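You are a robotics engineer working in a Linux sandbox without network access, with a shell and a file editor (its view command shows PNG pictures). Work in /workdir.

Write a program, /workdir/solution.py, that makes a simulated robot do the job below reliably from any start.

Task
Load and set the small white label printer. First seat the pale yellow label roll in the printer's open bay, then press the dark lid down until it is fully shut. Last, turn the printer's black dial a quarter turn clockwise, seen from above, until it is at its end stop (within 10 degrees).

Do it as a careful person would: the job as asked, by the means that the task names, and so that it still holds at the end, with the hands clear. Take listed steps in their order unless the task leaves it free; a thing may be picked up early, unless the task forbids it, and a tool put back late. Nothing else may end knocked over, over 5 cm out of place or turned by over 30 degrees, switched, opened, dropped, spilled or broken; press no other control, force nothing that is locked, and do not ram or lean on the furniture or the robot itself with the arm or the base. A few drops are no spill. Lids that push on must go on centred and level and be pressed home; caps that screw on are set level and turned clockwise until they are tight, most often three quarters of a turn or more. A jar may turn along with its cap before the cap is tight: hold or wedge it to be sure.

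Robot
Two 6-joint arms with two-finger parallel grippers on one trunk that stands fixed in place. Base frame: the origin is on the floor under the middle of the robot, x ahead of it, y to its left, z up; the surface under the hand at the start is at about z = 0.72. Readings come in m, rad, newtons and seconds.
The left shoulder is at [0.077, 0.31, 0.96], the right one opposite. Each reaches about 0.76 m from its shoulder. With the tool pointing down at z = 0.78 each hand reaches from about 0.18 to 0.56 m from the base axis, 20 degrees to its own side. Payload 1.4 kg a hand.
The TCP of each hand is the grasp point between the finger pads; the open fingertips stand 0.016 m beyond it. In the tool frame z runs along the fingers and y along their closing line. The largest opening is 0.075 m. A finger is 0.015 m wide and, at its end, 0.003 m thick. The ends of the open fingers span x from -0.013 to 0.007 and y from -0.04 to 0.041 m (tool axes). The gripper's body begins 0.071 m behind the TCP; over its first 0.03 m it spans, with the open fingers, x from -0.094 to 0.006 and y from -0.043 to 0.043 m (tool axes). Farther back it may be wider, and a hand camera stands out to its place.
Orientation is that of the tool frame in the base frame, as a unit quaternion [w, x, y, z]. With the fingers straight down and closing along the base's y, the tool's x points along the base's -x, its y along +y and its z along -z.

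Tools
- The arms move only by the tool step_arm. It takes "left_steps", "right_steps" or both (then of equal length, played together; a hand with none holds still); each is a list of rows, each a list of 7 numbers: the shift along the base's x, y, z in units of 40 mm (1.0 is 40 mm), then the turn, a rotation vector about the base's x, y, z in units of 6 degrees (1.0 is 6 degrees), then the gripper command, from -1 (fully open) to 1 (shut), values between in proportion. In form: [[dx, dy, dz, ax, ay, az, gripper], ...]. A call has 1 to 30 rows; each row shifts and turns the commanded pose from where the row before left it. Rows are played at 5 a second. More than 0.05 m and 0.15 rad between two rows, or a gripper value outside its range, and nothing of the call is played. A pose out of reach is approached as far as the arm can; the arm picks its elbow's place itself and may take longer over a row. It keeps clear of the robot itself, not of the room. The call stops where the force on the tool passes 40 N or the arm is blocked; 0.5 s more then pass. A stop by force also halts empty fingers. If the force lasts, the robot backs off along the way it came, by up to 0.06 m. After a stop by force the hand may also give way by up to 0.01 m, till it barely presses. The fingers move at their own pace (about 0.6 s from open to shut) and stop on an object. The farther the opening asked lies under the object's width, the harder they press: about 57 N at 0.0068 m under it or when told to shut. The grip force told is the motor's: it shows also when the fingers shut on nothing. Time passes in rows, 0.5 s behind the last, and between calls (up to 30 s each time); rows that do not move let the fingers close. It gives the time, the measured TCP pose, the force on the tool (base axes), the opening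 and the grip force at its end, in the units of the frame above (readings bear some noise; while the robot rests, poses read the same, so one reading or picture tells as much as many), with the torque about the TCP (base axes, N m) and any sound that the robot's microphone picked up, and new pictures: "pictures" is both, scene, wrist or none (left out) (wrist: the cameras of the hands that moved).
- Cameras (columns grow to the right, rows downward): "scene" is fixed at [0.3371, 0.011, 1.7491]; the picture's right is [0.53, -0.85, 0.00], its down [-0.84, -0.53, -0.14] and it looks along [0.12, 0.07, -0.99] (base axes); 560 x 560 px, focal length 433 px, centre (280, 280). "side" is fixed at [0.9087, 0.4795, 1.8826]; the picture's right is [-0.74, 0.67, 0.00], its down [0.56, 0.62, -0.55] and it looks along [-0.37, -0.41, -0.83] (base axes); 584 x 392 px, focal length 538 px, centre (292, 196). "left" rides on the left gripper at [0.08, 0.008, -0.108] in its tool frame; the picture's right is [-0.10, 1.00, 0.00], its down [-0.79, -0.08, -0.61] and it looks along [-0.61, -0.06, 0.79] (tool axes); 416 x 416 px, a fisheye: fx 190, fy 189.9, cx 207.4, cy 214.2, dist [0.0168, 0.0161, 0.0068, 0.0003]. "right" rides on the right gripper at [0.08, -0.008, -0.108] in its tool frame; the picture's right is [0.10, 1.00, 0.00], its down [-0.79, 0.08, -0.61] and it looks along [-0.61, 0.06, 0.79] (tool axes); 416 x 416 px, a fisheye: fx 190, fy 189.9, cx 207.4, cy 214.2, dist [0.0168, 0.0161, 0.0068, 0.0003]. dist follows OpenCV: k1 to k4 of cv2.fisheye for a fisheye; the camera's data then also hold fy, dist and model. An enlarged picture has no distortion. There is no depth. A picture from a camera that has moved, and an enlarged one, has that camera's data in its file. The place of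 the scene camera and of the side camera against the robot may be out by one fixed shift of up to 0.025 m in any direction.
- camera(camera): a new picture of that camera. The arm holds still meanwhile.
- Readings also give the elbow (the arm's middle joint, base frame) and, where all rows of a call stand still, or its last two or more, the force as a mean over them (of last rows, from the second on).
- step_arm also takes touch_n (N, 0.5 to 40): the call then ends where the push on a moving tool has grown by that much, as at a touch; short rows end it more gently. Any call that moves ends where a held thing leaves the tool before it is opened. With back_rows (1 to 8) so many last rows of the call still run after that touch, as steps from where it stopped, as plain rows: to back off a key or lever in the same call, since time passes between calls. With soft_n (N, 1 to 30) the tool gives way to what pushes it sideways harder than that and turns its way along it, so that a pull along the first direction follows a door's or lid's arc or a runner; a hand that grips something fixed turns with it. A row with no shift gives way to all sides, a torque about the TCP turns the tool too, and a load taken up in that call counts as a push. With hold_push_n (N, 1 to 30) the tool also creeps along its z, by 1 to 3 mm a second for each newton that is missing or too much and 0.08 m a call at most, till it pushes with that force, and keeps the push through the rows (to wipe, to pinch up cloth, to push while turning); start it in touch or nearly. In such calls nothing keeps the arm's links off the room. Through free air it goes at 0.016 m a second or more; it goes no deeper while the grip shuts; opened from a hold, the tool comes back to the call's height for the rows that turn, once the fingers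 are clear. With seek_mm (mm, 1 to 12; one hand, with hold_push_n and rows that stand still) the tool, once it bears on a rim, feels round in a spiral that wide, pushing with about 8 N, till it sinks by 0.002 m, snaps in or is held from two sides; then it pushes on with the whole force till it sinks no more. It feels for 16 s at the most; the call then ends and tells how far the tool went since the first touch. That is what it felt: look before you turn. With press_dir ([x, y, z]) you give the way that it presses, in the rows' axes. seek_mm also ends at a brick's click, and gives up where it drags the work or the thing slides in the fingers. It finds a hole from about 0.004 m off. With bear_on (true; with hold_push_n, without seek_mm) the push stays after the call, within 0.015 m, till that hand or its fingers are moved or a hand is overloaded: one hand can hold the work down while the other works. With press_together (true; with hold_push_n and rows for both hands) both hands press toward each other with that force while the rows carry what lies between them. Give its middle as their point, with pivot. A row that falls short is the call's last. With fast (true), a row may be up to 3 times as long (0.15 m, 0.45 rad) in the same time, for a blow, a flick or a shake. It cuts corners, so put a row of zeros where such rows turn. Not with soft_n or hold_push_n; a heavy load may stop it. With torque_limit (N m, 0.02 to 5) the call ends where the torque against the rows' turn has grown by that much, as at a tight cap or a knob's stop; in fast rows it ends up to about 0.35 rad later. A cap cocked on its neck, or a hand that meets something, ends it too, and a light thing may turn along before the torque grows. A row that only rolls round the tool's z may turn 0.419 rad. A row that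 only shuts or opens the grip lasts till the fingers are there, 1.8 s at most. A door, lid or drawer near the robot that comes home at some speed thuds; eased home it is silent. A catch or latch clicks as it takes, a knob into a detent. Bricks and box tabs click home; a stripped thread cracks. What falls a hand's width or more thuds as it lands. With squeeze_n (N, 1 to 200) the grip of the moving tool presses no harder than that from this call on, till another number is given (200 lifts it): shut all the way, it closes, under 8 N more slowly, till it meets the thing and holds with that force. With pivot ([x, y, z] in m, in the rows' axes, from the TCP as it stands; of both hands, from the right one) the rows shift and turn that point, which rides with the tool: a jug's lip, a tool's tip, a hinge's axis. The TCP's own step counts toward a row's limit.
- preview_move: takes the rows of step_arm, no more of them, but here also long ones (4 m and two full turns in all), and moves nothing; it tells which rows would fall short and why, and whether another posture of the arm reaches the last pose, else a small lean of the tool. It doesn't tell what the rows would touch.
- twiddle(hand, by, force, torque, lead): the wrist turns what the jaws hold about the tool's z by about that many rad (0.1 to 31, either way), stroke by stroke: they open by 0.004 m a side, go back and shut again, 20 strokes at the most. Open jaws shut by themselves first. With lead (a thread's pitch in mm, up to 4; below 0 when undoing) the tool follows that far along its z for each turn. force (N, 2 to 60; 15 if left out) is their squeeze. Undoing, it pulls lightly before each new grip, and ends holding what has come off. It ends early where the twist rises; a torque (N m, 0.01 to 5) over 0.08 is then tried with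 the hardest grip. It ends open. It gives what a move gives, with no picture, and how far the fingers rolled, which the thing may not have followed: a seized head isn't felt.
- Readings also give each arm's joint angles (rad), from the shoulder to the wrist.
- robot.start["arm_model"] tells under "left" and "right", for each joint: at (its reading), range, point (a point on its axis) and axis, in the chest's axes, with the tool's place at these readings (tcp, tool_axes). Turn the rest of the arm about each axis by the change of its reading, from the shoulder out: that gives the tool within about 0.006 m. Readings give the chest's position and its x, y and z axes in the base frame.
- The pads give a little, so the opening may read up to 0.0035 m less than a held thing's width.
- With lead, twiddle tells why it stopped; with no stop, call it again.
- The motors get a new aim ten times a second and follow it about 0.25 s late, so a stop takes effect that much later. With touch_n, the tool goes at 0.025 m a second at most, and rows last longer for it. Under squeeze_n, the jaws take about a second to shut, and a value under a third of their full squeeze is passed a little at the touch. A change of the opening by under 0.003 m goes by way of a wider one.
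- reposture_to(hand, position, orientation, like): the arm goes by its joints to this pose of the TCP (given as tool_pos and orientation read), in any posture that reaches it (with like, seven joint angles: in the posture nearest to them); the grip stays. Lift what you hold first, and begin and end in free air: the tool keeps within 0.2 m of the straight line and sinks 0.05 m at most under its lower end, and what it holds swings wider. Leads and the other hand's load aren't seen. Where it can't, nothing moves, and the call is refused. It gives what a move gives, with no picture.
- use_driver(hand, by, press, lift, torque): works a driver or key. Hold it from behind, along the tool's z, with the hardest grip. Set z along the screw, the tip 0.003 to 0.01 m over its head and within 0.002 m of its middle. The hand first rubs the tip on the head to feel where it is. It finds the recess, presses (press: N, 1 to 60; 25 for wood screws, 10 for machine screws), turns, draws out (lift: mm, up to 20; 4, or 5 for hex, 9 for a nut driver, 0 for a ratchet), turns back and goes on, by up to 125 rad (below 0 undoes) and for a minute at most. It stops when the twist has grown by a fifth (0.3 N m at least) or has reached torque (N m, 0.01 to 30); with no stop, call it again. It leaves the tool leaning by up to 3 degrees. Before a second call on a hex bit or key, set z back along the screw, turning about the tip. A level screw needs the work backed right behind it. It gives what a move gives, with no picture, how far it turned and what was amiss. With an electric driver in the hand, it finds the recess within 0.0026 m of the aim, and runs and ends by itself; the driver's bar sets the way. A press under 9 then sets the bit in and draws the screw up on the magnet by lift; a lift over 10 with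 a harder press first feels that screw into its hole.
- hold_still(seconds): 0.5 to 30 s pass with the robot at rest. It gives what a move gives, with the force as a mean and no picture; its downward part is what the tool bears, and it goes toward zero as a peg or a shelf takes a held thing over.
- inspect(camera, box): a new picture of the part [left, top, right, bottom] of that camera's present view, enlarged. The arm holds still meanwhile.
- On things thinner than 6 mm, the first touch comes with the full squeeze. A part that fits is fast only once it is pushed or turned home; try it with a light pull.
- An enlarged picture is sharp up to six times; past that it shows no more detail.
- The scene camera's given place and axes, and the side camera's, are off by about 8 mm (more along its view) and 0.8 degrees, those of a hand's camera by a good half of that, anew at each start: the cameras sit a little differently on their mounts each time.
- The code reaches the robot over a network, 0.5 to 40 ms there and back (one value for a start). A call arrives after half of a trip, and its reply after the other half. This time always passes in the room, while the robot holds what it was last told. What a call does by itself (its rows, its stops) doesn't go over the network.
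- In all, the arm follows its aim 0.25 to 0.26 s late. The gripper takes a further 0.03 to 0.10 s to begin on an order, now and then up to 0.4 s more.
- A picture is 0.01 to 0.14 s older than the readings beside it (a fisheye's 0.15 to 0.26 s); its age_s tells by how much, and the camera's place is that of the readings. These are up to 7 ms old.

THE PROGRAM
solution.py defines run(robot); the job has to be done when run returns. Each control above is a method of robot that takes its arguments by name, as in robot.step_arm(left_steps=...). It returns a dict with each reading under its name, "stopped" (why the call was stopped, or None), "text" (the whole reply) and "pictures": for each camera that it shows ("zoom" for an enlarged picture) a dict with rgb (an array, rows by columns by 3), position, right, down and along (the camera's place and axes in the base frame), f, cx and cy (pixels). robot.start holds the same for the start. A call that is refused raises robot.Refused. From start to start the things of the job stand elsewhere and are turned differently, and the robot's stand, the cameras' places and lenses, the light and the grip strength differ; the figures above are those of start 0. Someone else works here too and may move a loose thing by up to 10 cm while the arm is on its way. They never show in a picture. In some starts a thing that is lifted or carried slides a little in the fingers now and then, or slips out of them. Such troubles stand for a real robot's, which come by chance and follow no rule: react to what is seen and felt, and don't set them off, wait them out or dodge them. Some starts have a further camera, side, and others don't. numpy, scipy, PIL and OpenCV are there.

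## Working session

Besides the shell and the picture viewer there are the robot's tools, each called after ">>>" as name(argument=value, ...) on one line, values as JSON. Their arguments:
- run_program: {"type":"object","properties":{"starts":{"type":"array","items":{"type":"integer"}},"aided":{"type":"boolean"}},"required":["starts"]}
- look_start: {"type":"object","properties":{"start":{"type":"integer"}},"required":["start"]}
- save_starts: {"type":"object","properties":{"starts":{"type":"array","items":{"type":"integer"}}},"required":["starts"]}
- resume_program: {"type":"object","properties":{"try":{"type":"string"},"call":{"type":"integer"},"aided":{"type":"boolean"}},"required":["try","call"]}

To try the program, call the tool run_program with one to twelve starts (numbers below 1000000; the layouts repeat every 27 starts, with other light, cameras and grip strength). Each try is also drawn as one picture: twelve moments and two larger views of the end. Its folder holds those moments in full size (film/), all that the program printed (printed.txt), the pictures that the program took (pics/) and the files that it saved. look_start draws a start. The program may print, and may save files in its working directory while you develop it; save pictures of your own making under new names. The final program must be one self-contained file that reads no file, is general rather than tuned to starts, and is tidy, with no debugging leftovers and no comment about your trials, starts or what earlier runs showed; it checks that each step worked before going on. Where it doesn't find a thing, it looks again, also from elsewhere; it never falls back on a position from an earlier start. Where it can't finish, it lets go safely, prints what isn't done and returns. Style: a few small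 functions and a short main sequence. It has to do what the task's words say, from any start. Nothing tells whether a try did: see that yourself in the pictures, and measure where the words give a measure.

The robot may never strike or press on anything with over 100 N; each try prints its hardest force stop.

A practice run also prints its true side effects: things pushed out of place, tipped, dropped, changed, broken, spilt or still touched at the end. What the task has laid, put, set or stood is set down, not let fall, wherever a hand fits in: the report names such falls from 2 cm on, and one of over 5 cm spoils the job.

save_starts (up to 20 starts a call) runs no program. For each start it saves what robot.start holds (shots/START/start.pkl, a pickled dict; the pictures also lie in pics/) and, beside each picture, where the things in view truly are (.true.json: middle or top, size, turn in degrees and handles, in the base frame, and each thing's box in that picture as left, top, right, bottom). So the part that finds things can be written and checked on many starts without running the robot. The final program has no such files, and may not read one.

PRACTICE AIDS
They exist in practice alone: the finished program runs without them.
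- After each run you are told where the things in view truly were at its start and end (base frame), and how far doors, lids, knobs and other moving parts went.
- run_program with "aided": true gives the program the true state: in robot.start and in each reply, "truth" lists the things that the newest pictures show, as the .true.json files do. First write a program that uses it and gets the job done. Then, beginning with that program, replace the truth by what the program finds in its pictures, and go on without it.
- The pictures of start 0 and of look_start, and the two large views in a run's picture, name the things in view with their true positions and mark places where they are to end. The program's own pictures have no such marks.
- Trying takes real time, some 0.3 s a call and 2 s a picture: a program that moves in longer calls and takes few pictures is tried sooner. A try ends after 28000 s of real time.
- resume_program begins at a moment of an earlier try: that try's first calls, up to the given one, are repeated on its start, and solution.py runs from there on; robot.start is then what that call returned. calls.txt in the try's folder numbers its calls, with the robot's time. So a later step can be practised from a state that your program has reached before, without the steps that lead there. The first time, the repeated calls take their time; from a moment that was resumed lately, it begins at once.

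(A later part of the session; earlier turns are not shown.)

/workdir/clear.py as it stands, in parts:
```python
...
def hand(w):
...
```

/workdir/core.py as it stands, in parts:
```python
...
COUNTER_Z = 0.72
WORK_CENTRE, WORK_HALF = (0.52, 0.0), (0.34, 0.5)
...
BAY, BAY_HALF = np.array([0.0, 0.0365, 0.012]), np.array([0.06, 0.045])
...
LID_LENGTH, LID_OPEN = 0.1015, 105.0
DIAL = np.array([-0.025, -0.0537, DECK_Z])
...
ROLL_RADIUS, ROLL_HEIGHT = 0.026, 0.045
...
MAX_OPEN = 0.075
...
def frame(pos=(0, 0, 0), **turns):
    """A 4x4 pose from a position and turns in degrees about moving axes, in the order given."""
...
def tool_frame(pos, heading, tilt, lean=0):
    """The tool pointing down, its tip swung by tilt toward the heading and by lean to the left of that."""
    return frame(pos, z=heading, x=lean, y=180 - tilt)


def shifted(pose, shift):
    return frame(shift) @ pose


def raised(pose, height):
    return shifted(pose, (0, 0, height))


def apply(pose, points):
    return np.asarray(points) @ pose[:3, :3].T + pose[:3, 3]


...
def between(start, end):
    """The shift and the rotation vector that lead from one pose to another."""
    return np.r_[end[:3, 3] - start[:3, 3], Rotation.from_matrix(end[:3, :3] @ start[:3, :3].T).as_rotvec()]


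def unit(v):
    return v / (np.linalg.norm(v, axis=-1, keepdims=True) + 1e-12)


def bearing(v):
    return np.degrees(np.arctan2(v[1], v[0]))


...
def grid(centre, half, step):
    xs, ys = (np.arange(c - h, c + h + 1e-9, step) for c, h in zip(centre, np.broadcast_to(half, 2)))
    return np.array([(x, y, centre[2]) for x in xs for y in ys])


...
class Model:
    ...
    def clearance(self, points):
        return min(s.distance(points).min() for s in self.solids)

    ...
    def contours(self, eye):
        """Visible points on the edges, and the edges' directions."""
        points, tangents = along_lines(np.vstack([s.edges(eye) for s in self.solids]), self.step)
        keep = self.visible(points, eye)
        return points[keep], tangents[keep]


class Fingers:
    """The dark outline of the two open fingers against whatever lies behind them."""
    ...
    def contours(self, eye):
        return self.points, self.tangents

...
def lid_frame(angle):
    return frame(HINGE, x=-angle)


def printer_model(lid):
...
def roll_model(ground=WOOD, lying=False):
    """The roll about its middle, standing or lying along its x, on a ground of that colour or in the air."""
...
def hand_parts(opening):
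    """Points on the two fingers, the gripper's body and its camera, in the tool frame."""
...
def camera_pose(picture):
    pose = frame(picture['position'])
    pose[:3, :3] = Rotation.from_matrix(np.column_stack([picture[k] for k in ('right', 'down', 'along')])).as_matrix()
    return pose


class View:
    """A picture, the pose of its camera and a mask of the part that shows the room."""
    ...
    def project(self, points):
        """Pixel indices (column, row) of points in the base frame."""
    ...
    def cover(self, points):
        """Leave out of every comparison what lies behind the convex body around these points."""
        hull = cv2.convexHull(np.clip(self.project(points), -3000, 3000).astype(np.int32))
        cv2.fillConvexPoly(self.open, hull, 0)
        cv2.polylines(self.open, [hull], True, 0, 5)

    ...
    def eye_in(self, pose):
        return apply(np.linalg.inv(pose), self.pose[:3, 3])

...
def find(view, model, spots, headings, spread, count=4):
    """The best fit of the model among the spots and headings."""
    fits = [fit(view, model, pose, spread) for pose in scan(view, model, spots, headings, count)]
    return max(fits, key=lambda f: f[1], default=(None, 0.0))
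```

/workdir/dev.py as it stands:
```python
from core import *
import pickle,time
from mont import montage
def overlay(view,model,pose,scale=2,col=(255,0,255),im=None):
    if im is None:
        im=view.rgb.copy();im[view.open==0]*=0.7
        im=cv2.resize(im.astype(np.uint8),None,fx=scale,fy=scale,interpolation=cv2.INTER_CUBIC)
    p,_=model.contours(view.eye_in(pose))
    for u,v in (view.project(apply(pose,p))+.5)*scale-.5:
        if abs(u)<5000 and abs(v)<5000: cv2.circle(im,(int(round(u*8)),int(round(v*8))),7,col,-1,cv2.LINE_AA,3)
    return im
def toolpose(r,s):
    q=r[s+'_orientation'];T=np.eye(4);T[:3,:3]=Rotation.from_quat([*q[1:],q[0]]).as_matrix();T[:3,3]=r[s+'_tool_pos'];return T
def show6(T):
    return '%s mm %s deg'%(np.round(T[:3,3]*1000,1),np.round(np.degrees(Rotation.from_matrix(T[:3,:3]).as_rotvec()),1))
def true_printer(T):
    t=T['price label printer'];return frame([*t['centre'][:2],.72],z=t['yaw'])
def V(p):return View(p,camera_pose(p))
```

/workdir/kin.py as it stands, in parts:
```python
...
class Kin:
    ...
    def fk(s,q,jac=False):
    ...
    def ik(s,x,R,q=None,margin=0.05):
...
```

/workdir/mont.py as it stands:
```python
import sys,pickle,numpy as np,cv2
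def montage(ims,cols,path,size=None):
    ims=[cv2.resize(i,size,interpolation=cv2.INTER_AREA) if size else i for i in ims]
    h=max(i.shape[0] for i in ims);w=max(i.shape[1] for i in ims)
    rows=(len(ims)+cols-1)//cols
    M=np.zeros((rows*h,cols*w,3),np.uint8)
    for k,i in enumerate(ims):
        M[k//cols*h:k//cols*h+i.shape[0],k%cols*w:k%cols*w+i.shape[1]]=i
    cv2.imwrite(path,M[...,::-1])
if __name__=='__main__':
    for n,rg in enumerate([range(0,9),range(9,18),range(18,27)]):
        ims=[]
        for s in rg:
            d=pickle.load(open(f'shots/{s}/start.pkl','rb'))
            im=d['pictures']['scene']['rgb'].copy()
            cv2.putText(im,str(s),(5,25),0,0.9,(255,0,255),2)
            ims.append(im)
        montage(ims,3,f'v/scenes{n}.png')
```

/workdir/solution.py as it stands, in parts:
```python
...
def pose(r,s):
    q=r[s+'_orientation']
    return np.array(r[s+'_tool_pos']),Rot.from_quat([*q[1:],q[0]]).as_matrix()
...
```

View /workdir/start0/pics/000_scene.png

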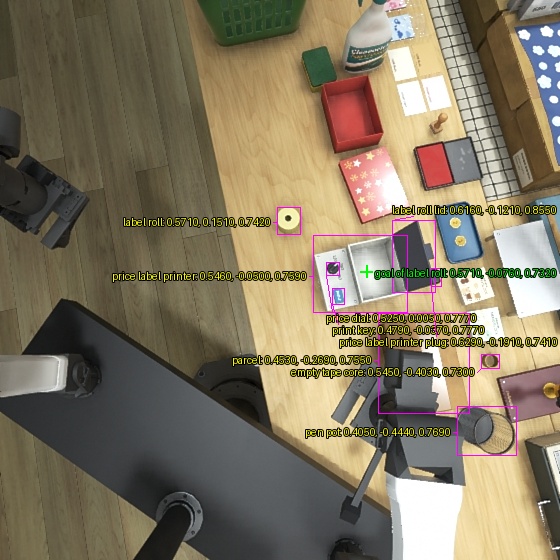

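View /workdir/runs/005_start15/film.png

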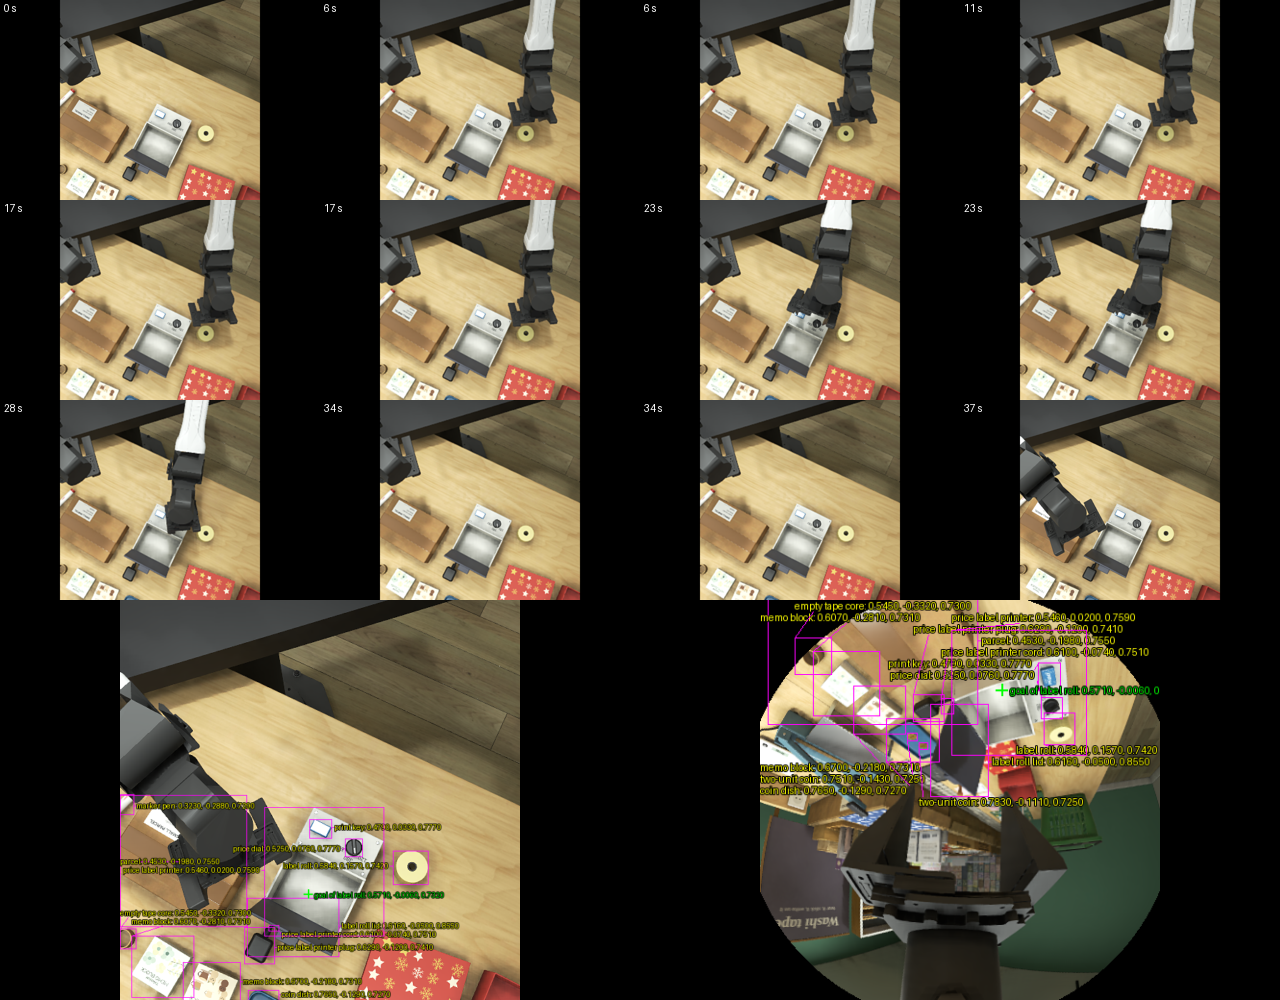

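```bash
cd /workdir && cat runs/005_start15/printed.txt | cut -c1-400; ls runs/005_start15/ runs/005_start15/pics; python -c "
import pickle
d=pickle.load(open('shots/0/start.pkl','rb'))
import pprint
pprint.pprint(d['arm_model'],width=200)
print(d.keys())
"; cat shots/0/pics/000_scene.true.json | head -c 5000
```

```text
go t 4.1 [0.5215 0.1737 0.8816] err [-4.6  0.9 -0.4] [ 0.2  0.5 -0.1] [-4.1, 1.8, 1.4] 0.0749 [0.267, 0.412, 0.0, 1.855, 0.15, 1.571, -0.002] None
[160, 71, 248, 159] 3.42 times; it has an f, cx and cy of its own {'position': array([0.3965, 0.2155, 0.9105]), 'right': array([0.3342, 0.9402, 0.0664]), 'down': array([ 0.1576, -0.1252,  0.9796]), 'along': array([ 0.9292, -0.3169, -0.19  ]), 'f': 649.2, 'cx': 222.7, 'cy': 609.8, 'age_s': 0.224}
go t 5.7 [0.5418 0.1684 0.8029] err [-3.6  0.9  0.9] [0.1 0.1 0. ] [-2.9, 1.1, 1.5] 0.0749 [0.267, 0.641, 0.0, 1.859, -0.087, 1.573, 0.0] None
[149, 102, 265, 218] 3.09 times; it has an f, cx and cy of its own {'position': array([0.4166, 0.2102, 0.831 ]), 'right': array([0.3328, 0.9406, 0.0668]), 'down': array([ 0.1534, -0.1239,  0.9804]), 'along': array([ 0.9304, -0.316 , -0.1856]), 'f': 587.0, 'cx': 209.3, 'cy': 403.1, 'age_s': 0.243}
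go t 6.9 [0.5427 0.1679 0.8036] err [-2.7  0.4  0.6] [0.1 0.  0. ] [-4.4, 1.5, 1.1] 0.0749 [0.267, 0.641, 0.0, 1.857, -0.087, 1.573, 0.0] None
go t 8.0 [0.5427 0.1679 0.8038] err [-2.7  0.4 -0.2] [0.1 0.  0. ] [-3.5, 1.1, 0.0] 0.0749 [0.267, 0.641, 0.0, 1.857, -0.086, 1.573, 0.0] None
go t 9.1 [0.543  0.1679 0.804 ] err [-2.4  0.4 -1. ] [0.1 0.  0. ] [-2.6, 1.2, 0.0] 0.0749 [0.267, 0.639, 0.0, 1.857, -0.086, 1.573, 0.0] None
go t 10.3 [0.5434 0.168  0.804 ] err [-2.   0.5 -2. ] [ 0.1 -0.   0. ] [-2.6, 1.8, 0.6] 0.0749 [0.267, 0.641, 0.0, 1.855, -0.086, 1.573, 0.0] None
go t 11.4 [0.5437 0.168  0.805 ] err [-1.7  0.5 -2. ] [ 0.1 -0.   0. ] [-2.4, 0.1, -0.7] 0.0749 [0.267, 0.639, 0.0, 1.852, -0.082, 1.573, 0.0] None
go t 12.6 [0.5438 0.168  0.805 ] err [-1.6  0.5 -1. ] [ 0.1 -0.   0. ] [-1.9, 1.2, -0.6] 0.0749 [0.267, 0.639, 0.0, 1.852, -0.082, 1.573, 0.0] None
go t 13.7 [0.5438 0.168  0.805 ] err [-1.6  0.5  0. ] [ 0.1 -0.   0. ] [-2.3, 1.1, 0.2] 0.0749 [0.267, 0.641, 0.0, 1.852, -0.082, 1.573, 0.0] None
go t 14.8 [0.5438 0.168  0.8049] err [-1.6  0.5  0.9] [ 0.1 -0.   0. ] [-2.1, 0.8, 0.8] 0.0749 [0.267, 0.641, 0.0, 1.852, -0.082, 1.573, 0.0] None
go t 15.9 [0.5438 0.168  0.8048] err [-1.6  0.5  1.8] [ 0.1 -0.   0. ] [-2.4, 0.5, 1.0] 0.0749 [0.267, 0.641, 0.0, 1.852, -0.084, 1.573, 0.0] None
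go t 17.1 [0.5438 0.168  0.8048] err [-1.6  0.5  2.8] [ 0.1 -0.   0. ] [-2.6, 0.6, 1.4] 0.0749 [0.267, 0.641, 0.0, 1.852, -0.084, 1.573, 0.0] None
go t 18.2 [0.5439 0.1678 0.8042] err [-1.5  0.3  3.2] [ 0.1 -0.   0. ] [-1.7, 0.7, 1.7] 0.0749 [0.267, 0.642, 0.0, 1.852, -0.084, 1.573, 0.0] None
go t 19.3 [0.5441 0.1678 0.8029] err [-1.3  0.3  2.9] [ 0.1 -0.   0. ] [-2.1, 0.8, 1.9] 0.0749 [0.267, 0.646, 0.0, 1.852, -0.089, 1.573, 0.0] None
go t 21.1 [0.5422 0.1677 0.8914] err [ -3.2   0.2 -10.6] [ 0.3  1.  -0. ] [-0.3, 0.2, -1.5] 0.0749 [0.267, 0.476, 0.0, 1.712, 0.237, 1.573, 0.0] None
go t 23.0 [0.5138 0.0528 0.9034] err [-0.6  2.2  1.4] [-0.2 -0.1  0.5] [-3.9, 1.2, 0.8] 0.0749 [0.454, 0.492, 0.0, 1.676, 0.206, 1.377, -0.192] None
[82, 0, 317, 213] 0.51 times; it has an f, cx and cy of its own {'position': array([0.419 , 0.146 , 0.9233]), 'right': array([0.7118, 0.6992, 0.0667]), 'down': array([ 0.0416, -0.1367,  0.9898]), 'along': array([ 0.7011, -0.7018, -0.1264]), 'f': 97.0, 'cx': 207.8, 'cy': 207.8, 'age_s': 0.249}
go t 24.6 [0.5626 0.0018 0.8494] err [-1.3  0.7  2.4] [-0.3 -0.1 -0.4] [-5.2, 2.2, 0.4] 0.0749 [0.499, 0.813, 0.0, 1.365, 0.187, 1.4, -0.168] None
[66, 0, 336, 221] 0.51 times; it has an f, cx and cy of its own {'position': array([0.4687, 0.0966, 0.8692]), 'right': array([0.7212, 0.6895, 0.0672]), 'down': array([ 0.038 , -0.1363,  0.99  ]), 'along': array([ 0.6917, -0.7114, -0.1245]), 'f': 97.0, 'cx': 207.8, 'cy': 207.8, 'age_s': 0.235}
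go t 26.2 [0.5161 0.0475 0.8998] err [ 1.7 -3.1 -2.2] [-0.4 -0.3  0.3] [4.2, -1.9, 0.4] 0.0749 [0.461, 0.508, 0.0, 1.667, 0.19, 1.382, -0.188] None
go t 28.3 [0.5252 0.0762 0.8495] err [0.2 0.2 2.5] [-0.2 -0.5 -0.3] [-3.8, 2.9, 0.3] 0.0382 [0.469, 0.681, 0.0, 1.499, 0.386, 1.681, 0.169] None
[49, 35, 275, 261] 0.82 times; it has an f, cx and cy of its own {'position': array([0.4051, 0.1167, 0.8957]), 'right': array([0.3427, 0.9379, 0.0542]), 'down': array([ 0.2864, -0.1592,  0.9447]), 'along': array([ 0.8947, -0.3083, -0.3232]), 'f': 156.3, 'cx': 334.9, 'cy': 334.9, 'age_s': 0.255}
[148, 78, 258, 188] 2.92 times; it has an f, cx and cy of its own {'position': array([0.4051, 0.1167, 0.8957]), 'right': array([0.3427, 0.9379, 0.0542]), 'down': array([ 0.2864, -0.1592,  0.9448]), 'along': array([ 0.8947, -0.3083, -0.3232]), 'f': 555.7, 'cx': 224.7, 'cy': 492.9, 'age_s': 0.228}
go t 30.8 [0.4238 0.1757 0.9718] err [-1.2 -0.3 -5.2] [0.3 0.3 0.1] [-2.8, 0.7, -3.8] 0.0751 [0.335, 0.281, 0.0, 1.532, 0.988, 1.6, 0.068] None
go t 34.1 [0.2541 0.4726 0.999 ] err [ 0.  -2.1 -2.4] [ 0.1 -0.5  0.2] [-2.5, -0.6, -2.5] 0.0751 [-0.63, 0.079, 0.0, 1.667, 1.388, 1.567, -0.625] None
go t 36.6 [ 0.5166 -0.0858  0.9734] err [-4.4  0.2  1.4] [0.1 0.7 0. ] [-4.2, -1.5, -2.0] 0.075 [0.471, 0.543, 0.0, 1.223, 0.796, 1.733, 0.248] None
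runs/005_start15/:
calls.txt
film
film.png
log.pkl
pics
printed.txt
solution.py

runs/005_start15/pics:
000_left.json
000_left.png
000_right.json
000_right.png
000_scene.json
000_scene.png
000_side.json
000_side.png
001_zoom.json
001_zoom.png
002_zoom.json
002_zoom.png
004_left.json
004_left.png
005_zoom.json
005_zoom.png
008_left.json
008_left.png
009_zoom.json
009_zoom.png
027_left.json
027_left.png
028_zoom.json
028_zoom.png
030_left.json
030_left.png
031_zoom.json
031_zoom.png
035_left.json
035_left.png
036_zoom.json
036_zoom.png
037_zoom.json
037_zoom.png
042_right.json
042_right.png
043_zoom.json
043_zoom.png
{'left': {'at': [-0.53128, 0.085, 0.0, 1.65544, 1.39644, 1.58406, -0.52761],
          'axis': [[0.0, 0.0, -1.0], [-0.5066, 0.8622, 0.0], [0.0, 0.0, 0.0], [-0.5066, 0.8622, 0.0], [-0.5066, 0.8622, 0.0], [0.8622, 0.5066, 0.0049], [0.0025, -0.0139, 0.9999]],
          'point': [[0.06, 0.3, -0.0409], [0.0773, 0.3101, 0.0], [0.0773, 0.3101, 0.0], [0.0966, 0.3215, 0.263], [0.3135, 0.4489, 0.2808], [0.3479, 0.4691, 0.207], [0.3137, 0.4496, 0.1715]],
          'range': [[-2.58309, 3.01942], [-1.53589, 2.05949], [0.0, 0.0], [0.03491, 3.05433], [-1.53589, 1.53589], [0.03491, 3.10669], [-2.05949, 2.05949]],
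          'slides': [False, False, False, False, False, False, False],
          'tcp': [0.2694, 0.4513, 0.0407],
          'tool_axes': [[-1.0, -0.0036, 0.0025], [-0.0036, 0.9999, 0.0139], [-0.0025, 0.0139, -0.9999]]},
 'right': {'at': [0.44244, 0.10158, 0.0, 1.63118, 1.40935, 1.56434, 0.44],
           'axis': [[0.0, 0.0, 1.0], [-0.4282, 0.9037, 0.0], [0.0, 0.0, 0.0], [-0.4282, 0.9037, 0.0], [-0.4282, 0.9037, 0.0], [-0.9037, -0.4282, 0.0005], [-0.0032, 0.0056, -1.0]],
           'point': [[0.06, -0.3, -0.0409], [0.0781, -0.2914, 0.0], [0.0781, -0.2914, 0.0], [0.1023, -0.28, 0.2626], [0.3295, -0.1723, 0.2823], [0.3652, -0.1554, 0.2083], [0.3294, -0.1721, 0.173]],
           'range': [[-2.58309, 3.01942], [-1.53589, 2.05949], [0.0, 0.0], [0.03491, 3.05433], [-1.53589, 1.53589], [0.03491, 3.10669], [-2.05949, 2.05949]],
           'slides': [False, False, False, False, False, False, False],
           'tcp': [0.2849, -0.1715, 0.0422],
           'tool_axes': [[-1.0, -0.0026, 0.0032], [-0.0026, 1.0, 0.0056], [-0.0032, 0.0056, -1.0]]}}
dict_keys(['stopped', 'text', 'time', 'left_tool_pos', 'left_orientation', 'left_force', 'left_torque', 'left_gripper_width', 'left_grasp_force', 'left_joint angles', 'left_elbow', 'right_tool_pos', 'right_orientation', 'right_force', 'right_torque', 'right_gripper_width', 'right_grasp_force', 'right_joint angles', 'right_elbow', 'chest position', 'chest axes', 'pictures', 'arm_model'])
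{"time_s": 0.0, "things": [{"name": "label roll", "centre": [0.571, 0.151, 0.742], "size": [0.052, 0.052, 0.045], "yaw": 135.0, "tilt": 0, "foot_top_z": [0.72, 0.765], "box": [277, 207, 300, 234]}, {"name": "label roll bay", "top": [0.571, -0.076, 0.732], "size": [0.12, 0.09], "yaw": -135.0}, {"name": "label roll lid", "centre": [0.616, -0.121, 0.855], "handles": [[0.631, -0.135, 0.891]], "moves": "turns", "axis": [0.71, 0.71, 0.0], "pivot": [0.653, -0.066, 0.802], "now": 105.0, "shut_open": [0.0, 105.0], "box": [392, 220, 435, 292]}, {"name": "price dial", "centre": [0.525, 0.005, 0.777], "handles": [[0.525, 0.005, 0.784]], "moves": "turns", "axis": [0.0, 0.0, -1.0], "pivot": [0.525, 0.005, 0.77], "now": -30.0, "shut_open": [-60.0, 60.0], "box": [326, 262, 339, 275]}, {"name": "parcel", "centre": [0.453, -0.269, 0.755], "size": [0.2, 0.14, 0.07], "yaw": -138.0, "tilt": 0, "foot_top_z": [0.72, 0.79], "box": [378, 313, 469, 413]}, {"name": "print key", "centre": [0.479, -0.037, 0.777], "handles": [[0.479, -0.037, 0.781]], "moves": "slides", "axis": [0.0, 0.0, -1.0], "now": -0.0, "shut_open": [0.0, 0.002], "box": [332, 288, 344, 304]}, {"name": "marker pen", "centre": [0.323, -0.358, 0.729], "size": [0.135, 0.02, 0.018], "yaw": -60.0, "tilt": 0, "foot_top_z": [0.72, 0.738]}, {"name": "price label printer", "centre": [0.546, -0.05, 0.759], "size": [0.13, 0.173, 0.078], "yaw": -135.0, "tilt": 0, "foot_top_z": [0.72, 0.798], "box": [313, 235, 407, 312]}, {"name": "pen pot", "centre": [0.405, -0.444, 0.769], "size": [0.08, 0.08, 0.098], "yaw": -135.0, "tilt": 0, "foot_top_z": [0.72, 0.818], "box": [457, 406, 516, 455]}, {"name": "price label printer plug", "centre": [0.629, -0.191, 0.741], "size": [0.036, 0.04, 0.043], "yaw": -135.0, "tilt": 0, "foot_top_z": [0.72, 0.763], "box":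 [431, 268, 441, 286]}, {"name": "empty tape core", "centre": [0.545, -0.403, 0.73], "size": [0.032, 0.032, 0.02], "yaw": -135.0, "tilt": 0, "foot_top_z": [0.72, 0.74], "box": [481, 354, 499, 368]}]}
```

```bash
cd /workdir && export OMP_NUM_THREADS=1 OPENBLAS_NUM_THREADS=1 && cat > t6.py <<'E'
from dev import *
from kin import Kin,D
K={s:Kin(D,s) for s in('left','right')}
def slack(base,pose):
    wrist=apply(pose,(-0.044,0,-0.166));out=unit((wrist-base)*(1,1,0));across=np.cross((0,0,1),out)
    back=unit(across*(across@pose[:3,2])-pose[:3,2])
    return 0.516-np.linalg.norm(wrist+0.074*back-base-0.02*out)
B={'left':np.array([.06,.3,.96]),'right':np.array([.06,-.3,.96])}
rng=np.random.default_rng(0)
for i in range(8):
    s=('left','right')[i%2];T=tool_frame((.5+rng.uniform(-.05,.05),rng.uniform(-.05,.05),.78),(-35,35)[i%2]+rng.uniform(-70,70),rng.uniform(20,45),rng.uniform(-10,10))
    q,e=K[s].ik(T[:3,3],T[:3,:3]);P=K[s].fk(q,True)[3]
    print(s,round(e,4),round(.516-np.linalg.norm(P[3]-P[1]),4),round(slack(B[s],T),4),np.round(q,2))
for c in [(.546,-.05),(.581,-.015),(.546,-.121),(.581,-.086),(.475,-.05),(.546,.02)]:
    P=frame((*c,.72),z=-135);d=apply(P,DIAL+(0,0,.024))
    def mt(s,h):
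        for t in range(0,70):
            if slack(B[s],tool_frame(d,h,t))>.01:return t
    def ml(s,h,t):
        for l in range(0,70):
            if slack(B[s],tool_frame(d,h,t,l))>.01:return l
    print(c,'left across',[mt('left',h) for h in(-15,-45,-75,-105)],'lean at tilt 20',[ml('left',h,20) for h in(-75,-105)],'right ends',[mt('right',h) for h in(75,30,-15)])
    for xp in(.04,0,-.04):
      row=[]
      for a in(112,90,45,0):
        p=apply(P@lid_frame(a),(xp,-.078,-.008))
        row.append([next((t for t in range(0,80) if slack(B[s],tool_frame(p,h,t))>.01),None) for s,h in(('right',20),('right',45),('left',-45))])
      print('   lid',xp,row)
E
python t6.py; python - <<'E'
import pickle,numpy as np
for s in range(0,40,3):
    d=pickle.load(open(f'/workdir/shots/{s}/start.pkl','rb'))
    print(s,d['chest position'],d['chest axes'][0],d['left_tool_pos'],d['right_tool_pos'],d['arm_model']['left']['point'][0],list(d['pictures']))
E
```

```text
left 0.0 0.018 0.0179 [ 0.61  1.19  0.77  0.93  1.3  -1.11]
right 0.0 0.0187 0.0186 [ 0.48  1.21  0.78  0.76  1.1  -0.55]
left 0.0283 0.0047 -0.043 [0.68 1.32 0.51 1.04 1.9  0.88]
right 0.0002 0.0765 0.0762 [ 0.7   0.91  1.34  0.41  1.59 -0.03]
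left 0.0 0.1029 0.1028 [0.79 0.84 1.53 0.25 1.94 0.48]
right 0.0001 0.0144 0.0143 [ 0.57  1.24  0.72  0.98  0.95 -1.13]
left 0.0 0.0484 0.0484 [ 0.49  1.05  1.12  0.58  1.03 -0.9 ]
right 0.0 0.1007 0.1006 [ 0.48  0.86  1.51  0.31  0.94 -0.95]
(0.546, -0.05) left across [18, 18, 21, 42] lean at tilt 20 [1, 5] right ends [22, 20, 24]
   lid 0.04 [[23, 25, 59], [20, 21, 51], [13, 13, 37], [9, 9, 30]]
   lid 0 [[31, 34, 61], [28, 30, 53], [22, 23, 38], [18, 18, 32]]
   lid -0.04 [[39, 43, 64], [37, 39, 55], [31, 32, 40], [27, 27, 34]]
(0.581, -0.015) left across [21, 22, 26, None] lean at tilt 20 [6, 9] right ends [38, 31, 43]
   lid 0.04 [[33, 36, 62], [30, 32, 53], [24, 25, 39], [20, 20, 32]]
   lid 0 [[41, 45, 65], [39, 41, 56], [33, 34, 41], [29, 30, 34]]
   lid -0.04 [[50, 54, 69], [47, 50, 59], [42, 43, 44], [38, 39, 38]]
(0.546, -0.121) left across [29, 28, 32, 66] lean at tilt 20 [16, 15] right ends [11, 11, 11]
   lid 0.04 [[20, 22, 78], [16, 18, 65], [8, 7, 48], [3, 2, 42]]
   lid 0 [[28, 31, 79], [24, 26, 66], [16, 17, 49], [11, 11, 43]]
   lid -0.04 [[35, 39, None], [32, 35, 67], [24, 26, 50], [20, 21, 44]]
(0.581, -0.086) left across [31, 30, 36, None] lean at tilt 20 [18, 17] right ends [28, 22, 27]
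   lid 0.04 [[29, 33, 79], [26, 28, 66], [18, 19, 49], [13, 14, 43]]
   lid 0 [[37, 41, None], [33, 37, 68], [26, 28, 51], [22, 23, 44]]
   lid -0.04 [[45, 50, None], [42, 46, 71], [34, 37, 53], [30, 32, 47]]
(0.475, -0.05) left across [4, 4, 3, 0] lean at tilt 20 [0, 0] right ends [5, 6, 3]
   lid 0.04 [[8, 7, 45], [5, 4, 38], [0, 0, 25], [0, 0, 18]]
   lid 0 [[16, 17, 46], [13, 14, 39], [7, 7, 25], [3, 3, 18]]
   lid -0.04 [[24, 25, 47], [22, 23, 40], [16, 16, 26], [12, 12, 20]]
(0.546, 0.02) left across [10, 10, 10, 7] lean at tilt 20 [0, 0] right ends [34, 29, 44]
   lid 0.04 [[28, 30, 48], [26, 27, 41], [21, 21, 27], [17, 17, 21]]
   lid 0 [[37, 39, 50], [35, 36, 43], [30, 30, 30], [26, 26, 23]]
   lid -0.04 [[46, 48, 54], [44, 45, 46], [39, 39, 33], [36, 36, 26]]
0 [-0.0001, -0.0, 0.96] [1.0, 0.0002, 0.0] [0.2693, 0.4514, 1.0007] [0.2849, -0.1715, 1.0023] [0.06, 0.3, -0.0409] ['scene', 'right', 'left', 'side']
3 [0.0, 0.0, 0.96] [1.0, 0.0002, 0.0] [0.2669, 0.4555, 1.0003] [0.2944, -0.1549, 1.0022] [0.06, 0.3, -0.0409] ['scene', 'right', 'left', 'side']
6 [-0.0001, -0.0001, 0.9599] [1.0, 0.0, 0.0] [0.2819, 0.4367, 1.0198] [0.327, -0.2213, 1.0026] [0.06, 0.3, -0.0409] ['scene', 'right', 'left', 'side']
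9 [-0.0, -0.0002, 0.96] [1.0, 0.0002, 0.0] [0.2816, 0.436, 0.9997] [0.2989, -0.1485, 1.0243] [0.06, 0.3, -0.0409] ['scene', 'right', 'left', 'side']
12 [-0.0, -0.0001, 0.9599] [1.0, 0.0, 0.0] [0.2657, 0.4556, 0.9997] [0.2571, -0.0897, 1.003] [0.06, 0.3, -0.0409] ['scene', 'right', 'left', 'side']
15 [0.0, -0.0, 0.9601] [1.0, 0.0002, 0.0] [0.2541, 0.4747, 1.0014] [0.3059, -0.1426, 1.0059] [0.06, 0.3, -0.0409] ['scene', 'right', 'left', 'side']
18 [-0.0001, -0.0002, 0.96] [1.0, 0.0002, 0.0] [0.2678, 0.4538, 0.9994] [0.299, -0.1453, 1.0026] [0.06, 0.3, -0.0409] ['scene', 'right', 'left', 'side']
21 [0.0002, -0.0001, 0.96] [1.0, 0.0002, 0.0] [0.265, 0.4575, 1.0256] [0.3085, -0.1279, 1.0025] [0.06, 0.3, -0.0409] ['scene', 'right', 'left', 'side']
24 [-0.0, 0.0001, 0.96] [1.0, 0.0, 0.0] [0.2809, 0.4359, 1.0018] [0.3259, -0.2215, 1.0025] [0.06, 0.3, -0.0409] ['scene', 'right', 'left', 'side']
27 [0.0001, -0.0, 0.9599] [1.0, 0.0002, 0.0] [0.2691, 0.4513, 1.0008] [0.2955, -0.1609, 1.005] [0.06, 0.3, -0.0409] ['scene', 'right', 'left', 'side']
30 [-0.0001, 0.0001, 0.96] [1.0, 0.0002, 0.0] [0.2671, 0.4555, 1.0] [0.2944, -0.1544, 1.0023] [0.06, 0.3, -0.0409] ['scene', 'right', 'left', 'side']
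33 [-0.0, 0.0002, 0.96] [1.0, 0.0, 0.0] [0.2813, 0.4363, 0.9996] [0.2938, -0.1574, 1.0265] [0.06, 0.3, -0.0409] ['scene', 'right', 'left', 'side']
36 [-0.0001, 0.0, 0.9601] [1.0, 0.0002, 0.0] [0.2809, 0.4355, 1.0003] [0.2859, -0.1696, 1.0017] [0.06, 0.3, -0.0409] ['scene', 'right', 'left', 'side']
39 [0.0, -0.0001, 0.96] [1.0, 0.0002, 0.0] [0.2673, 0.4584, 1.0006] [0.2993, -0.1461, 1.0028] [0.06, 0.3, -0.0409] ['scene', 'right', 'left', 'side']
```

```bash
cd /workdir && cat > hand.py <<'E'


# ---------------------------------------------------------------- the arms

WRIST, WRIST_LINK, SHOULDER_OUT, ARM_SPAN = (-0.044, 0, -0.166), 0.074, 0.02, 0.516
ROW_UNITS = np.repeat([0.04, np.radians(6)], 3)


class Hand:
    """One arm, its readings corrected by what its camera has seen."""

    def __init__(self, robot, side):
        self.robot, self.side, self.reading = robot, side, robot.start
        self.base = np.add(robot.start['chest position'], (*robot.start['arm_model'][side]['point'][0][:2], 0))
        self.offset, self.skew, self.lag = np.zeros(3), frame(), np.zeros(3)
        self.aim, self.opening = self.read_pose(), MAX_OPEN
        picture = robot.start['pictures'][side]
        fingers, _ = fit(View(picture, camera_pose(picture)), Fingers(self.read('gripper_width')), self.aim, [0.004] * 6)
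        self.mount = np.linalg.inv(fingers) @ camera_pose(picture)

    def read(self, name):
        return np.asarray(self.reading[f'{self.side}_{name}'])

    def read_pose(self):
        pose = frame(self.read('tool_pos'))
        pose[:3, :3] = Rotation.from_quat(np.roll(self.read('orientation'), -1)).as_matrix()
        return pose

    @property
    def pose(self):
        return shifted(self.read_pose(), self.offset) @ self.skew

    def correct(self, true):
        """Take this as the tool's true pose."""
        read = self.read_pose()
        self.offset = (true - read)[:3, 3]
        self.skew[:3, :3] = read[:3, :3].T @ true[:3, :3]

    def radial(self, point):
        return bearing(point - self.base)

    def slack(self, pose):
        """How much farther the arm could stretch with its tool at this pose."""
        wrist = apply(pose, WRIST) - self.base
        out = unit(wrist * (1, 1, 0))
        link = -unit(out * (out @ pose[:3, 2]) + (0, 0, pose[2, 2]))
        return ARM_SPAN - np.linalg.norm(wrist + WRIST_LINK * link - SHOULDER_OUT * out)

    def move(self, *goals, pace=0.03, rest=2, **options):
        """Go through the poses in straight lines; False if the robot stopped on the way."""
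        rows, grip = [], 1 - 2 * self.opening / MAX_OPEN
        for goal in goals:
            aim = shifted(goal, self.lag - self.offset) @ self.skew.T
            step = between(self.aim, aim)
            count = int(max(np.linalg.norm(step[:3]) / pace, np.linalg.norm(step[3:]) / 0.1)) + 1
            rows += [[*(step / count / ROW_UNITS).tolist(), grip]] * count
            self.aim = aim
        rows += [[0] * 6 + [grip]] * rest
        for first in range(0, len(rows), 30):
            self.reading = self.robot.step_arm(**{f'{self.side}_steps': rows[first:first + 30]}, **options)
            if self.reading['stopped']:
                self.aim, self.lag = self.read_pose(), np.zeros(3)
                return False
        return True

    def settle(self, goal, within=0.0015):
        """Go to the pose and make up for what the soft joints leave undone."""
        self.move(goal)
        for _ in range(4):
            missing = (goal - self.pose)[:3, 3]
            if np.abs(missing).max() < within:
                break
            self.lag = np.clip(self.lag + 0.8 * missing, -0.015, 0.015)
            self.move(goal)

    def grip(self, opening, **options):
        self.opening = opening
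        self.move(rest=6, **options)
        return float(self.read('gripper_width'))

    def view(self, load=None):
        """A new picture without the fingers and what they hold."""
        view = View(self.robot.camera(camera=self.side)['pictures'][self.side], self.pose @ self.mount)
        for part in hand_parts(float(self.read('gripper_width')))[:2]:
            view.cover(apply(self.pose, part))
        return view
E
cat > exp1.py <<'E'


def survey(robot):
    picture = robot.start['pictures']['scene']
    view = View(picture, camera_pose(picture))
    printer, q1 = find(view, printer_model(LID_OPEN), grid((*WORK_CENTRE, COUNTER_Z), WORK_HALF, 0.016), range(0, 360, 20), [.01]*5+[.15], 3)
    roll, q2 = find(view, roll_model(), grid((*WORK_CENTRE, COUNTER_Z + ROLL_HEIGHT / 2), WORK_HALF, 0.006), [0], [.005]*3+[0]*3)
    return frame((*printer[:2, 3], COUNTER_Z), z=bearing(printer[:, 0])), frame((*roll[:2, 3], COUNTER_Z + ROLL_HEIGHT / 2))


def sight_printer(hand, printer, lid=LID_OPEN, spread=0.015, view=None):
    seen, quality = fit(view or hand.view(), printer_model(lid), printer, [spread] * 3 + [0.05] * 3)
    true = printer @ np.linalg.inv(seen) @ hand.pose
    slide = (hand.read_pose() - true)[:3, 3] * (1, 1, 0)
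    hand.correct(shifted(true, slide))
    print('  printer', round(quality, 2), np.round(shifted(printer, slide)[:3, 3], 4), 'dz %.4f' % hand.offset[2], 'skew', np.round(np.degrees(Rotation.from_matrix(hand.skew[:3, :3]).as_rotvec()), 1))
    return shifted(printer, slide)


def sight_roll(hand, roll, reach):
    view = hand.view()
    seen, q = find(view, roll_model(), grid(roll[:3, 3], reach, 0.005), [0], [0.008] * 3 + [0.02] * 2 + [0], 2)
    print('  roll', round(q, 2), np.round(seen[:3, 3], 4))
    return frame(seen[:3, 3])


def seat_plan(hand, printer):
    model, points, best = printer_model(LID_OPEN), np.vstack(hand_parts(0.062)), (-1,)
    heading = bearing(printer[:, 1])
    for tilt, turn, back in itertools.product(range(20, 56, 3), range(-15, 21, 5), (0, 0.003, 0.006, 0.009)):
        local = tool_frame(BAY + (0, back, 0.036), 90 + turn, tilt)
        room = min(model.clearance(np.vstack([apply(raised(local, h), points) for h in (0, 0.03, 0.06)])), BAY_HALF[1] - ROLL_RADIUS - back, hand.slack(printer @ local))
        best = max(best, (room, tilt, turn, back))
    return best


def truth(robot, tag):
    r = robot.camera(camera='scene')
    for t in r.get('truth', []):
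        if t['name'] in ('label roll', 'price label printer', 'label roll lid', 'price dial', 'print key'):
            print('   TRUE', tag, t['name'], t.get('centre'), t.get('yaw'), t.get('tilt'), t.get('now'))


def run(robot):
    left, right = Hand(robot, 'left'), Hand(robot, 'right')
    printer, roll = survey(robot)
    print(printer[:3, 3], roll[:3, 3])
    look = tool_frame(BAY + (0, -0.07, 0.19), 90, 30)
    left.move(printer @ look)
    moved = printer
    printer = sight_printer(left, printer, spread=0.025)
    roll = shifted(roll, (printer - moved)[:3, 3])
    room, tilt, turn, back = seat_plan(left, printer)
    print('plan', room, tilt, turn, back)
    for height, reach in ((0.12, 0.11), (0.05, 0.03)):
        heading = left.radial(roll[:3, 3])
        grasp = tool_frame(roll[:3, 3] + (0, 0, 0.0135), heading, tilt)
        left.settle(raised(grasp, height), 0.004)
        roll = sight_roll(left, roll, reach)
    grasp = tool_frame(roll[:3, 3] + (0, 0, 0.0135), heading, tilt)
    left.settle(grasp)
    roll = sight_roll(left, roll, 0.01)
    print('width', left.grip(0))
    held = np.linalg.inv(left.pose) @ roll
    left.move(raised(grasp, 0.11))
    seat = tool_frame(BAY + (0, back, 0.036), 90 + turn, tilt)
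    left.move(printer @ shifted(seat, (0, -0.04, 0.12)))
    view = left.view()
    seen, q = fit(view, roll_model(None), left.pose @ held, [0.004] * 3 + [0.05] * 2 + [0])
    print('held', q, np.round(held[:3, 3], 4), np.round((np.linalg.inv(left.pose) @ seen)[:3, 3], 4))
    view.cover(apply(seen, np.vstack([roll_model().solids[0].foot, roll_model().solids[0].top])))
    printer = sight_printer(left, printer, view=view)
    truth(robot, 'held')
    left.settle(printer @ raised(seat, 0.08))
    left.view()
    left.settle(printer @ raised(seat, 0.012))
    left.view()
    truth(robot, 'low')
    for k in range(3, -5, -1):
        left.move(printer @ raised(seat, 0.003 * k))
    left.view()
    truth(robot, 'down')
    left.grip(0.062)
    left.view()
    truth(robot, 'open')
    left.move(printer @ raised(seat, 0.09), pace=0.015)
    left.move(printer @ look)
    left.view()
    left.move(tool_frame((0.25, 0.33, 1.02), 0, 0))
    truth(robot, 'seated')
E
cat > devtail.py <<'E'


# ---- development logging
import pickle as _pickle
_run, _fit, _move, _log = run, fit, Hand.move, []


def _overlay(view, model, pose, scale=2):
    im = view.rgb.copy()
    im[view.open == 0] *= 0.7
    im = cv2.resize(im.astype(np.uint8), None, fx=scale, fy=scale, interpolation=cv2.INTER_CUBIC)
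    p, _ = model.contours(view.eye_in(pose))
    for u, v in (view.project(apply(pose, p)) + .5) * scale - .5:
        if abs(u) < 5000 and abs(v) < 5000:
            cv2.circle(im, (int(round(u * 8)), int(round(v * 8))), 7, (255, 0, 255), -1, cv2.LINE_AA, 3)
    return im


def fit(view, model, guess, spread):
    pose, quality = _fit(view, model, guess, spread)
    _log.append((view, model, guess, spread, pose, quality))
    return pose, quality


def move(self, *goals, **kw):
    ok = _move(self, *goals, **kw)
    if VERBOSE or not ok:
        e = between(self.aim, self.read_pose())
        print('   mv', self.side[0], 't', self.reading['time'], np.round(self.pose[:3, 3], 4), 'read-aim', np.round(e[:3] * 1000, 1), np.round(np.degrees(e[3:]), 1),
              'F', self.read('force'), 'M', self.read('torque'), 'w', self.read('gripper_width'), self.read('grasp_force'), 'slack %.3f' % self.slack(self.pose), self.reading['stopped'] or '',
              [l for l in self.reading['text'].split('\n') if 'sound' in l.lower() or 'click' in l or 'thud' in l] or '')
    return ok


Hand.move = move
VERBOSE = True


def run(robot):
    try:
        _run(robot)
    finally:
        best = {}
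        for e in _log:
            key = (id(e[0]), len(getattr(e[1], 'solids', ())))
            if key not in best or e[5] > best[key][5]:
                best[key] = e
        for k, (view, model, guess, spread, pose, quality) in enumerate(best.values()):
            im = _overlay(view, model, pose)
            cv2.putText(im, '%d q%.2f' % (k, quality), (10, 40), 0, 1.2, (0, 255, 0), 2)
            cv2.imwrite('fit%02d.jpg' % k, im[..., ::-1])
        _pickle.dump([dict(camera=v.camera, cam=v.pose, open=np.packbits(v.open), n=len(getattr(m, 'solids', ())), guess=g, spread=s, pose=p, q=q) for v, m, g, s, p, q in best.values()], open('fits.pkl', 'wb'))
E
cat core.py hand.py exp1.py devtail.py > solution.py && python -c "import solution"
```

```text
(no output)
```

>>> run_program(starts=[0], aided=true)

```text
start 0: the program ran to its end; ended at 72 s after 54 calls; force stops 0; side effects: none; picture: runs/006_start0/film.png
truly, at the start (base frame, m): label roll middle [0.571, 0.151, 0.742], turned 135.0 degrees; label roll bay top [0.571, -0.076, 0.732], turned -135.0 degrees; label roll lid middle [0.616, -0.121, 0.855], turned to 105.0 degrees (shut 0.0, open 105.0); price dial middle [0.525, 0.005, 0.777], turned to -30.0 degrees (shut -60.0, open 60.0); parcel middle [0.453, -0.269, 0.755], turned -138.0 degrees; print key middle [0.479, -0.037, 0.777], slid to -0.0 (shut 0.0, open 0.002); marker pen middle [0.323, -0.358, 0.729], turned -60.0 degrees; price label printer middle [0.546, -0.05, 0.759], turned -135.0 degrees; pen pot middle [0.405, -0.444, 0.769], turned -135.0 degrees; price label printer plug middle [0.629, -0.191, 0.741], turned -135.0 degrees; empty tape core middle [0.545, -0.403, 0.73], turned -135.0 degrees
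truly, at the end (base frame, m): label roll middle [0.583, 0.181, 0.742], turned 117.0 degrees; label roll bay top [0.57, -0.075, 0.732], turned -135.0 degrees; label roll lid middle [0.615, -0.12, 0.855], turned to 105.0 degrees (shut 0.0, open 105.0); price dial middle [0.524, 0.006, 0.777], turned to -30.0 degrees (shut -60.0, open 60.0); parcel middle [0.453, -0.269, 0.755], turned -138.0 degrees; print key middle [0.477, -0.037, 0.777], slid to -0.0 (shut 0.0, open 0.002); marker pen middle [0.323, -0.358, 0.729], turned -60.0 degrees; price label printer middle [0.544, -0.05, 0.759], turned -135.0 degrees; pen pot middle [0.405, -0.444, 0.769], turned -135.0 degrees; price label printer plug middle [0.629, -0.191, 0.741], turned -135.0 degrees; empty tape core middle [0.545, -0.403, 0.73], turned -135.0 degrees
truly, parts that move: label roll lid turns from 0 (shut) to 105 (open) degrees: 105 at the start, 105 to 105 on the way, 105 at the end; price dial turns from -60 (shut) to 60 (open) degrees: -30 at the start, -30 to -30 on the way, -30 at the end; print key slides from 0 (shut) to 2 (open) mm: -0 at the start, -0 to -0 on the way, -0 at the end; spray bottle trigger turns from 0 (shut) to 20 (open) degrees: -0 at the start, -0 to -0 on the way, -0 at the end
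 M [0.07 0.14 0.03] w 0.0 38.8 slack 0.020  
   mv l t 55.6 [ 0.5364 -0.0735  0.7873] read-aim [-56.9  21.8  31.3] [1.8 1.6 0.3] F [-0.4  1.4  3.2] M [0.06 0.11 0.03] w 0.0 39.1 slack 0.019  
   mv l t 56.7 [ 0.5376 -0.0745  0.785 ] read-aim [-55.7  20.8  32. ] [1.4 1.4 0.2] F [-3.3  2.8  3.3] M [0.07 0.12 0.04] w 0.0 38.7 slack 0.020  
   mv l t 57.9 [ 0.538  -0.0752  0.7836] read-aim [-55.3  20.1  33.6] [1.5 1.1 0.3] F [-1.4  1.2  3.6] M [0.08 0.15 0.04] w 0.0 38.9 slack 0.020  
   mv l t 59.0 [ 0.5391 -0.0759  0.7818] read-aim [-54.2  19.4  34.8] [1.2 0.8 0.3] F [-2.6  2.3  4.4] M [0.09 0.11 0.  ] w 0.0 39.5 slack 0.020  
   mv l t 60.1 [ 0.5398 -0.0765  0.7803] read-aim [-53.5  18.8  36.3] [1.  0.6 0.2] F [-1.1  1.7  4.4] M [ 0.11  0.14 -0.01] w 0.0 39.3 slack 0.021  
   mv l t 61.2 [ 0.5409 -0.0772  0.7787] read-aim [-52.4  18.1  37.7] [0.8 0.4 0.2] F [-2.4  0.9  4.4] M [0.17 0.11 0.  ] w 0.0 39.1 slack 0.021  
   TRUE down label roll [0.583, 0.181, 0.742] 117.0 0 None
   TRUE down label roll lid [0.616, -0.121, 0.855] None None 105.0
   TRUE down price dial [0.525, 0.005, 0.777] None None -30.0
   TRUE down price label printer [0.546, -0.05, 0.759] -135.0 0 None
   TRUE down print key [0.479, -0.037, 0.777] None None -0.0
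   mv l t 63.4 [ 0.5496 -0.0692  0.7788] read-aim [-43.7  26.1  37.8] [ 0.9 -0.4  0.6] F [2.  1.8 4.7] M [-0.07  0.24 -0.18] w 0.0614 0.1 slack 0.021  
   TRUE open label roll [0.583, 0.181, 0.742] 117.0 0 None
   TRUE open label roll lid [0.616, -0.12, 0.855] None None 105.0
   TRUE open price dial [0.525, 0.005, 0.777] None None -30.0
   TRUE open price label printer [0.545, -0.05, 0.759] -135.0 0 None
   TRUE open print key [0.478, -0.037, 0.777] None None -0.0
   mv l t 66.0 [ 0.5278 -0.0637  0.8592] read-aim [-65.5  31.6  16.2] [3.3 3.3 0.3] F [-0.9  1.5  1.1] M [-0.04 -0.08  0.  ] w 0.0615 0.0 slack 0.009  
   mv l t 67.7 [ 0.463  -0.0095  0.9046] read-aim [-74.6  29.8  -2.4] [4.5 5.9 0.3] F [-6.3  3.2 -3.3] M [-0.05 -0.03  0.  ] w 0.0615 0.1 slack 0.042  
   mv l t 71.8 [0.1999 0.3426 1.0121] read-aim [-65.1  27.6   7.1] [-0.5  6.3  0.8] F [ 2.6 -0.1  2. ] M [-0.03 -0.04  0.  ] w 0.0615 0.1 slack 0.170  
   TRUE seated label roll [0.583, 0.181, 0.742] 117.0 0 None
   TRUE seated label roll lid [0.615, -0.12, 0.855] None None 105.0
   TRUE seated price dial [0.524, 0.006, 0.777] None None -30.0
   TRUE seated print key [0.477, -0.037, 0.777] None None -0.0
   TRUE seated price label printer [0.544, -0.05, 0.759] -135.0 0 None
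```

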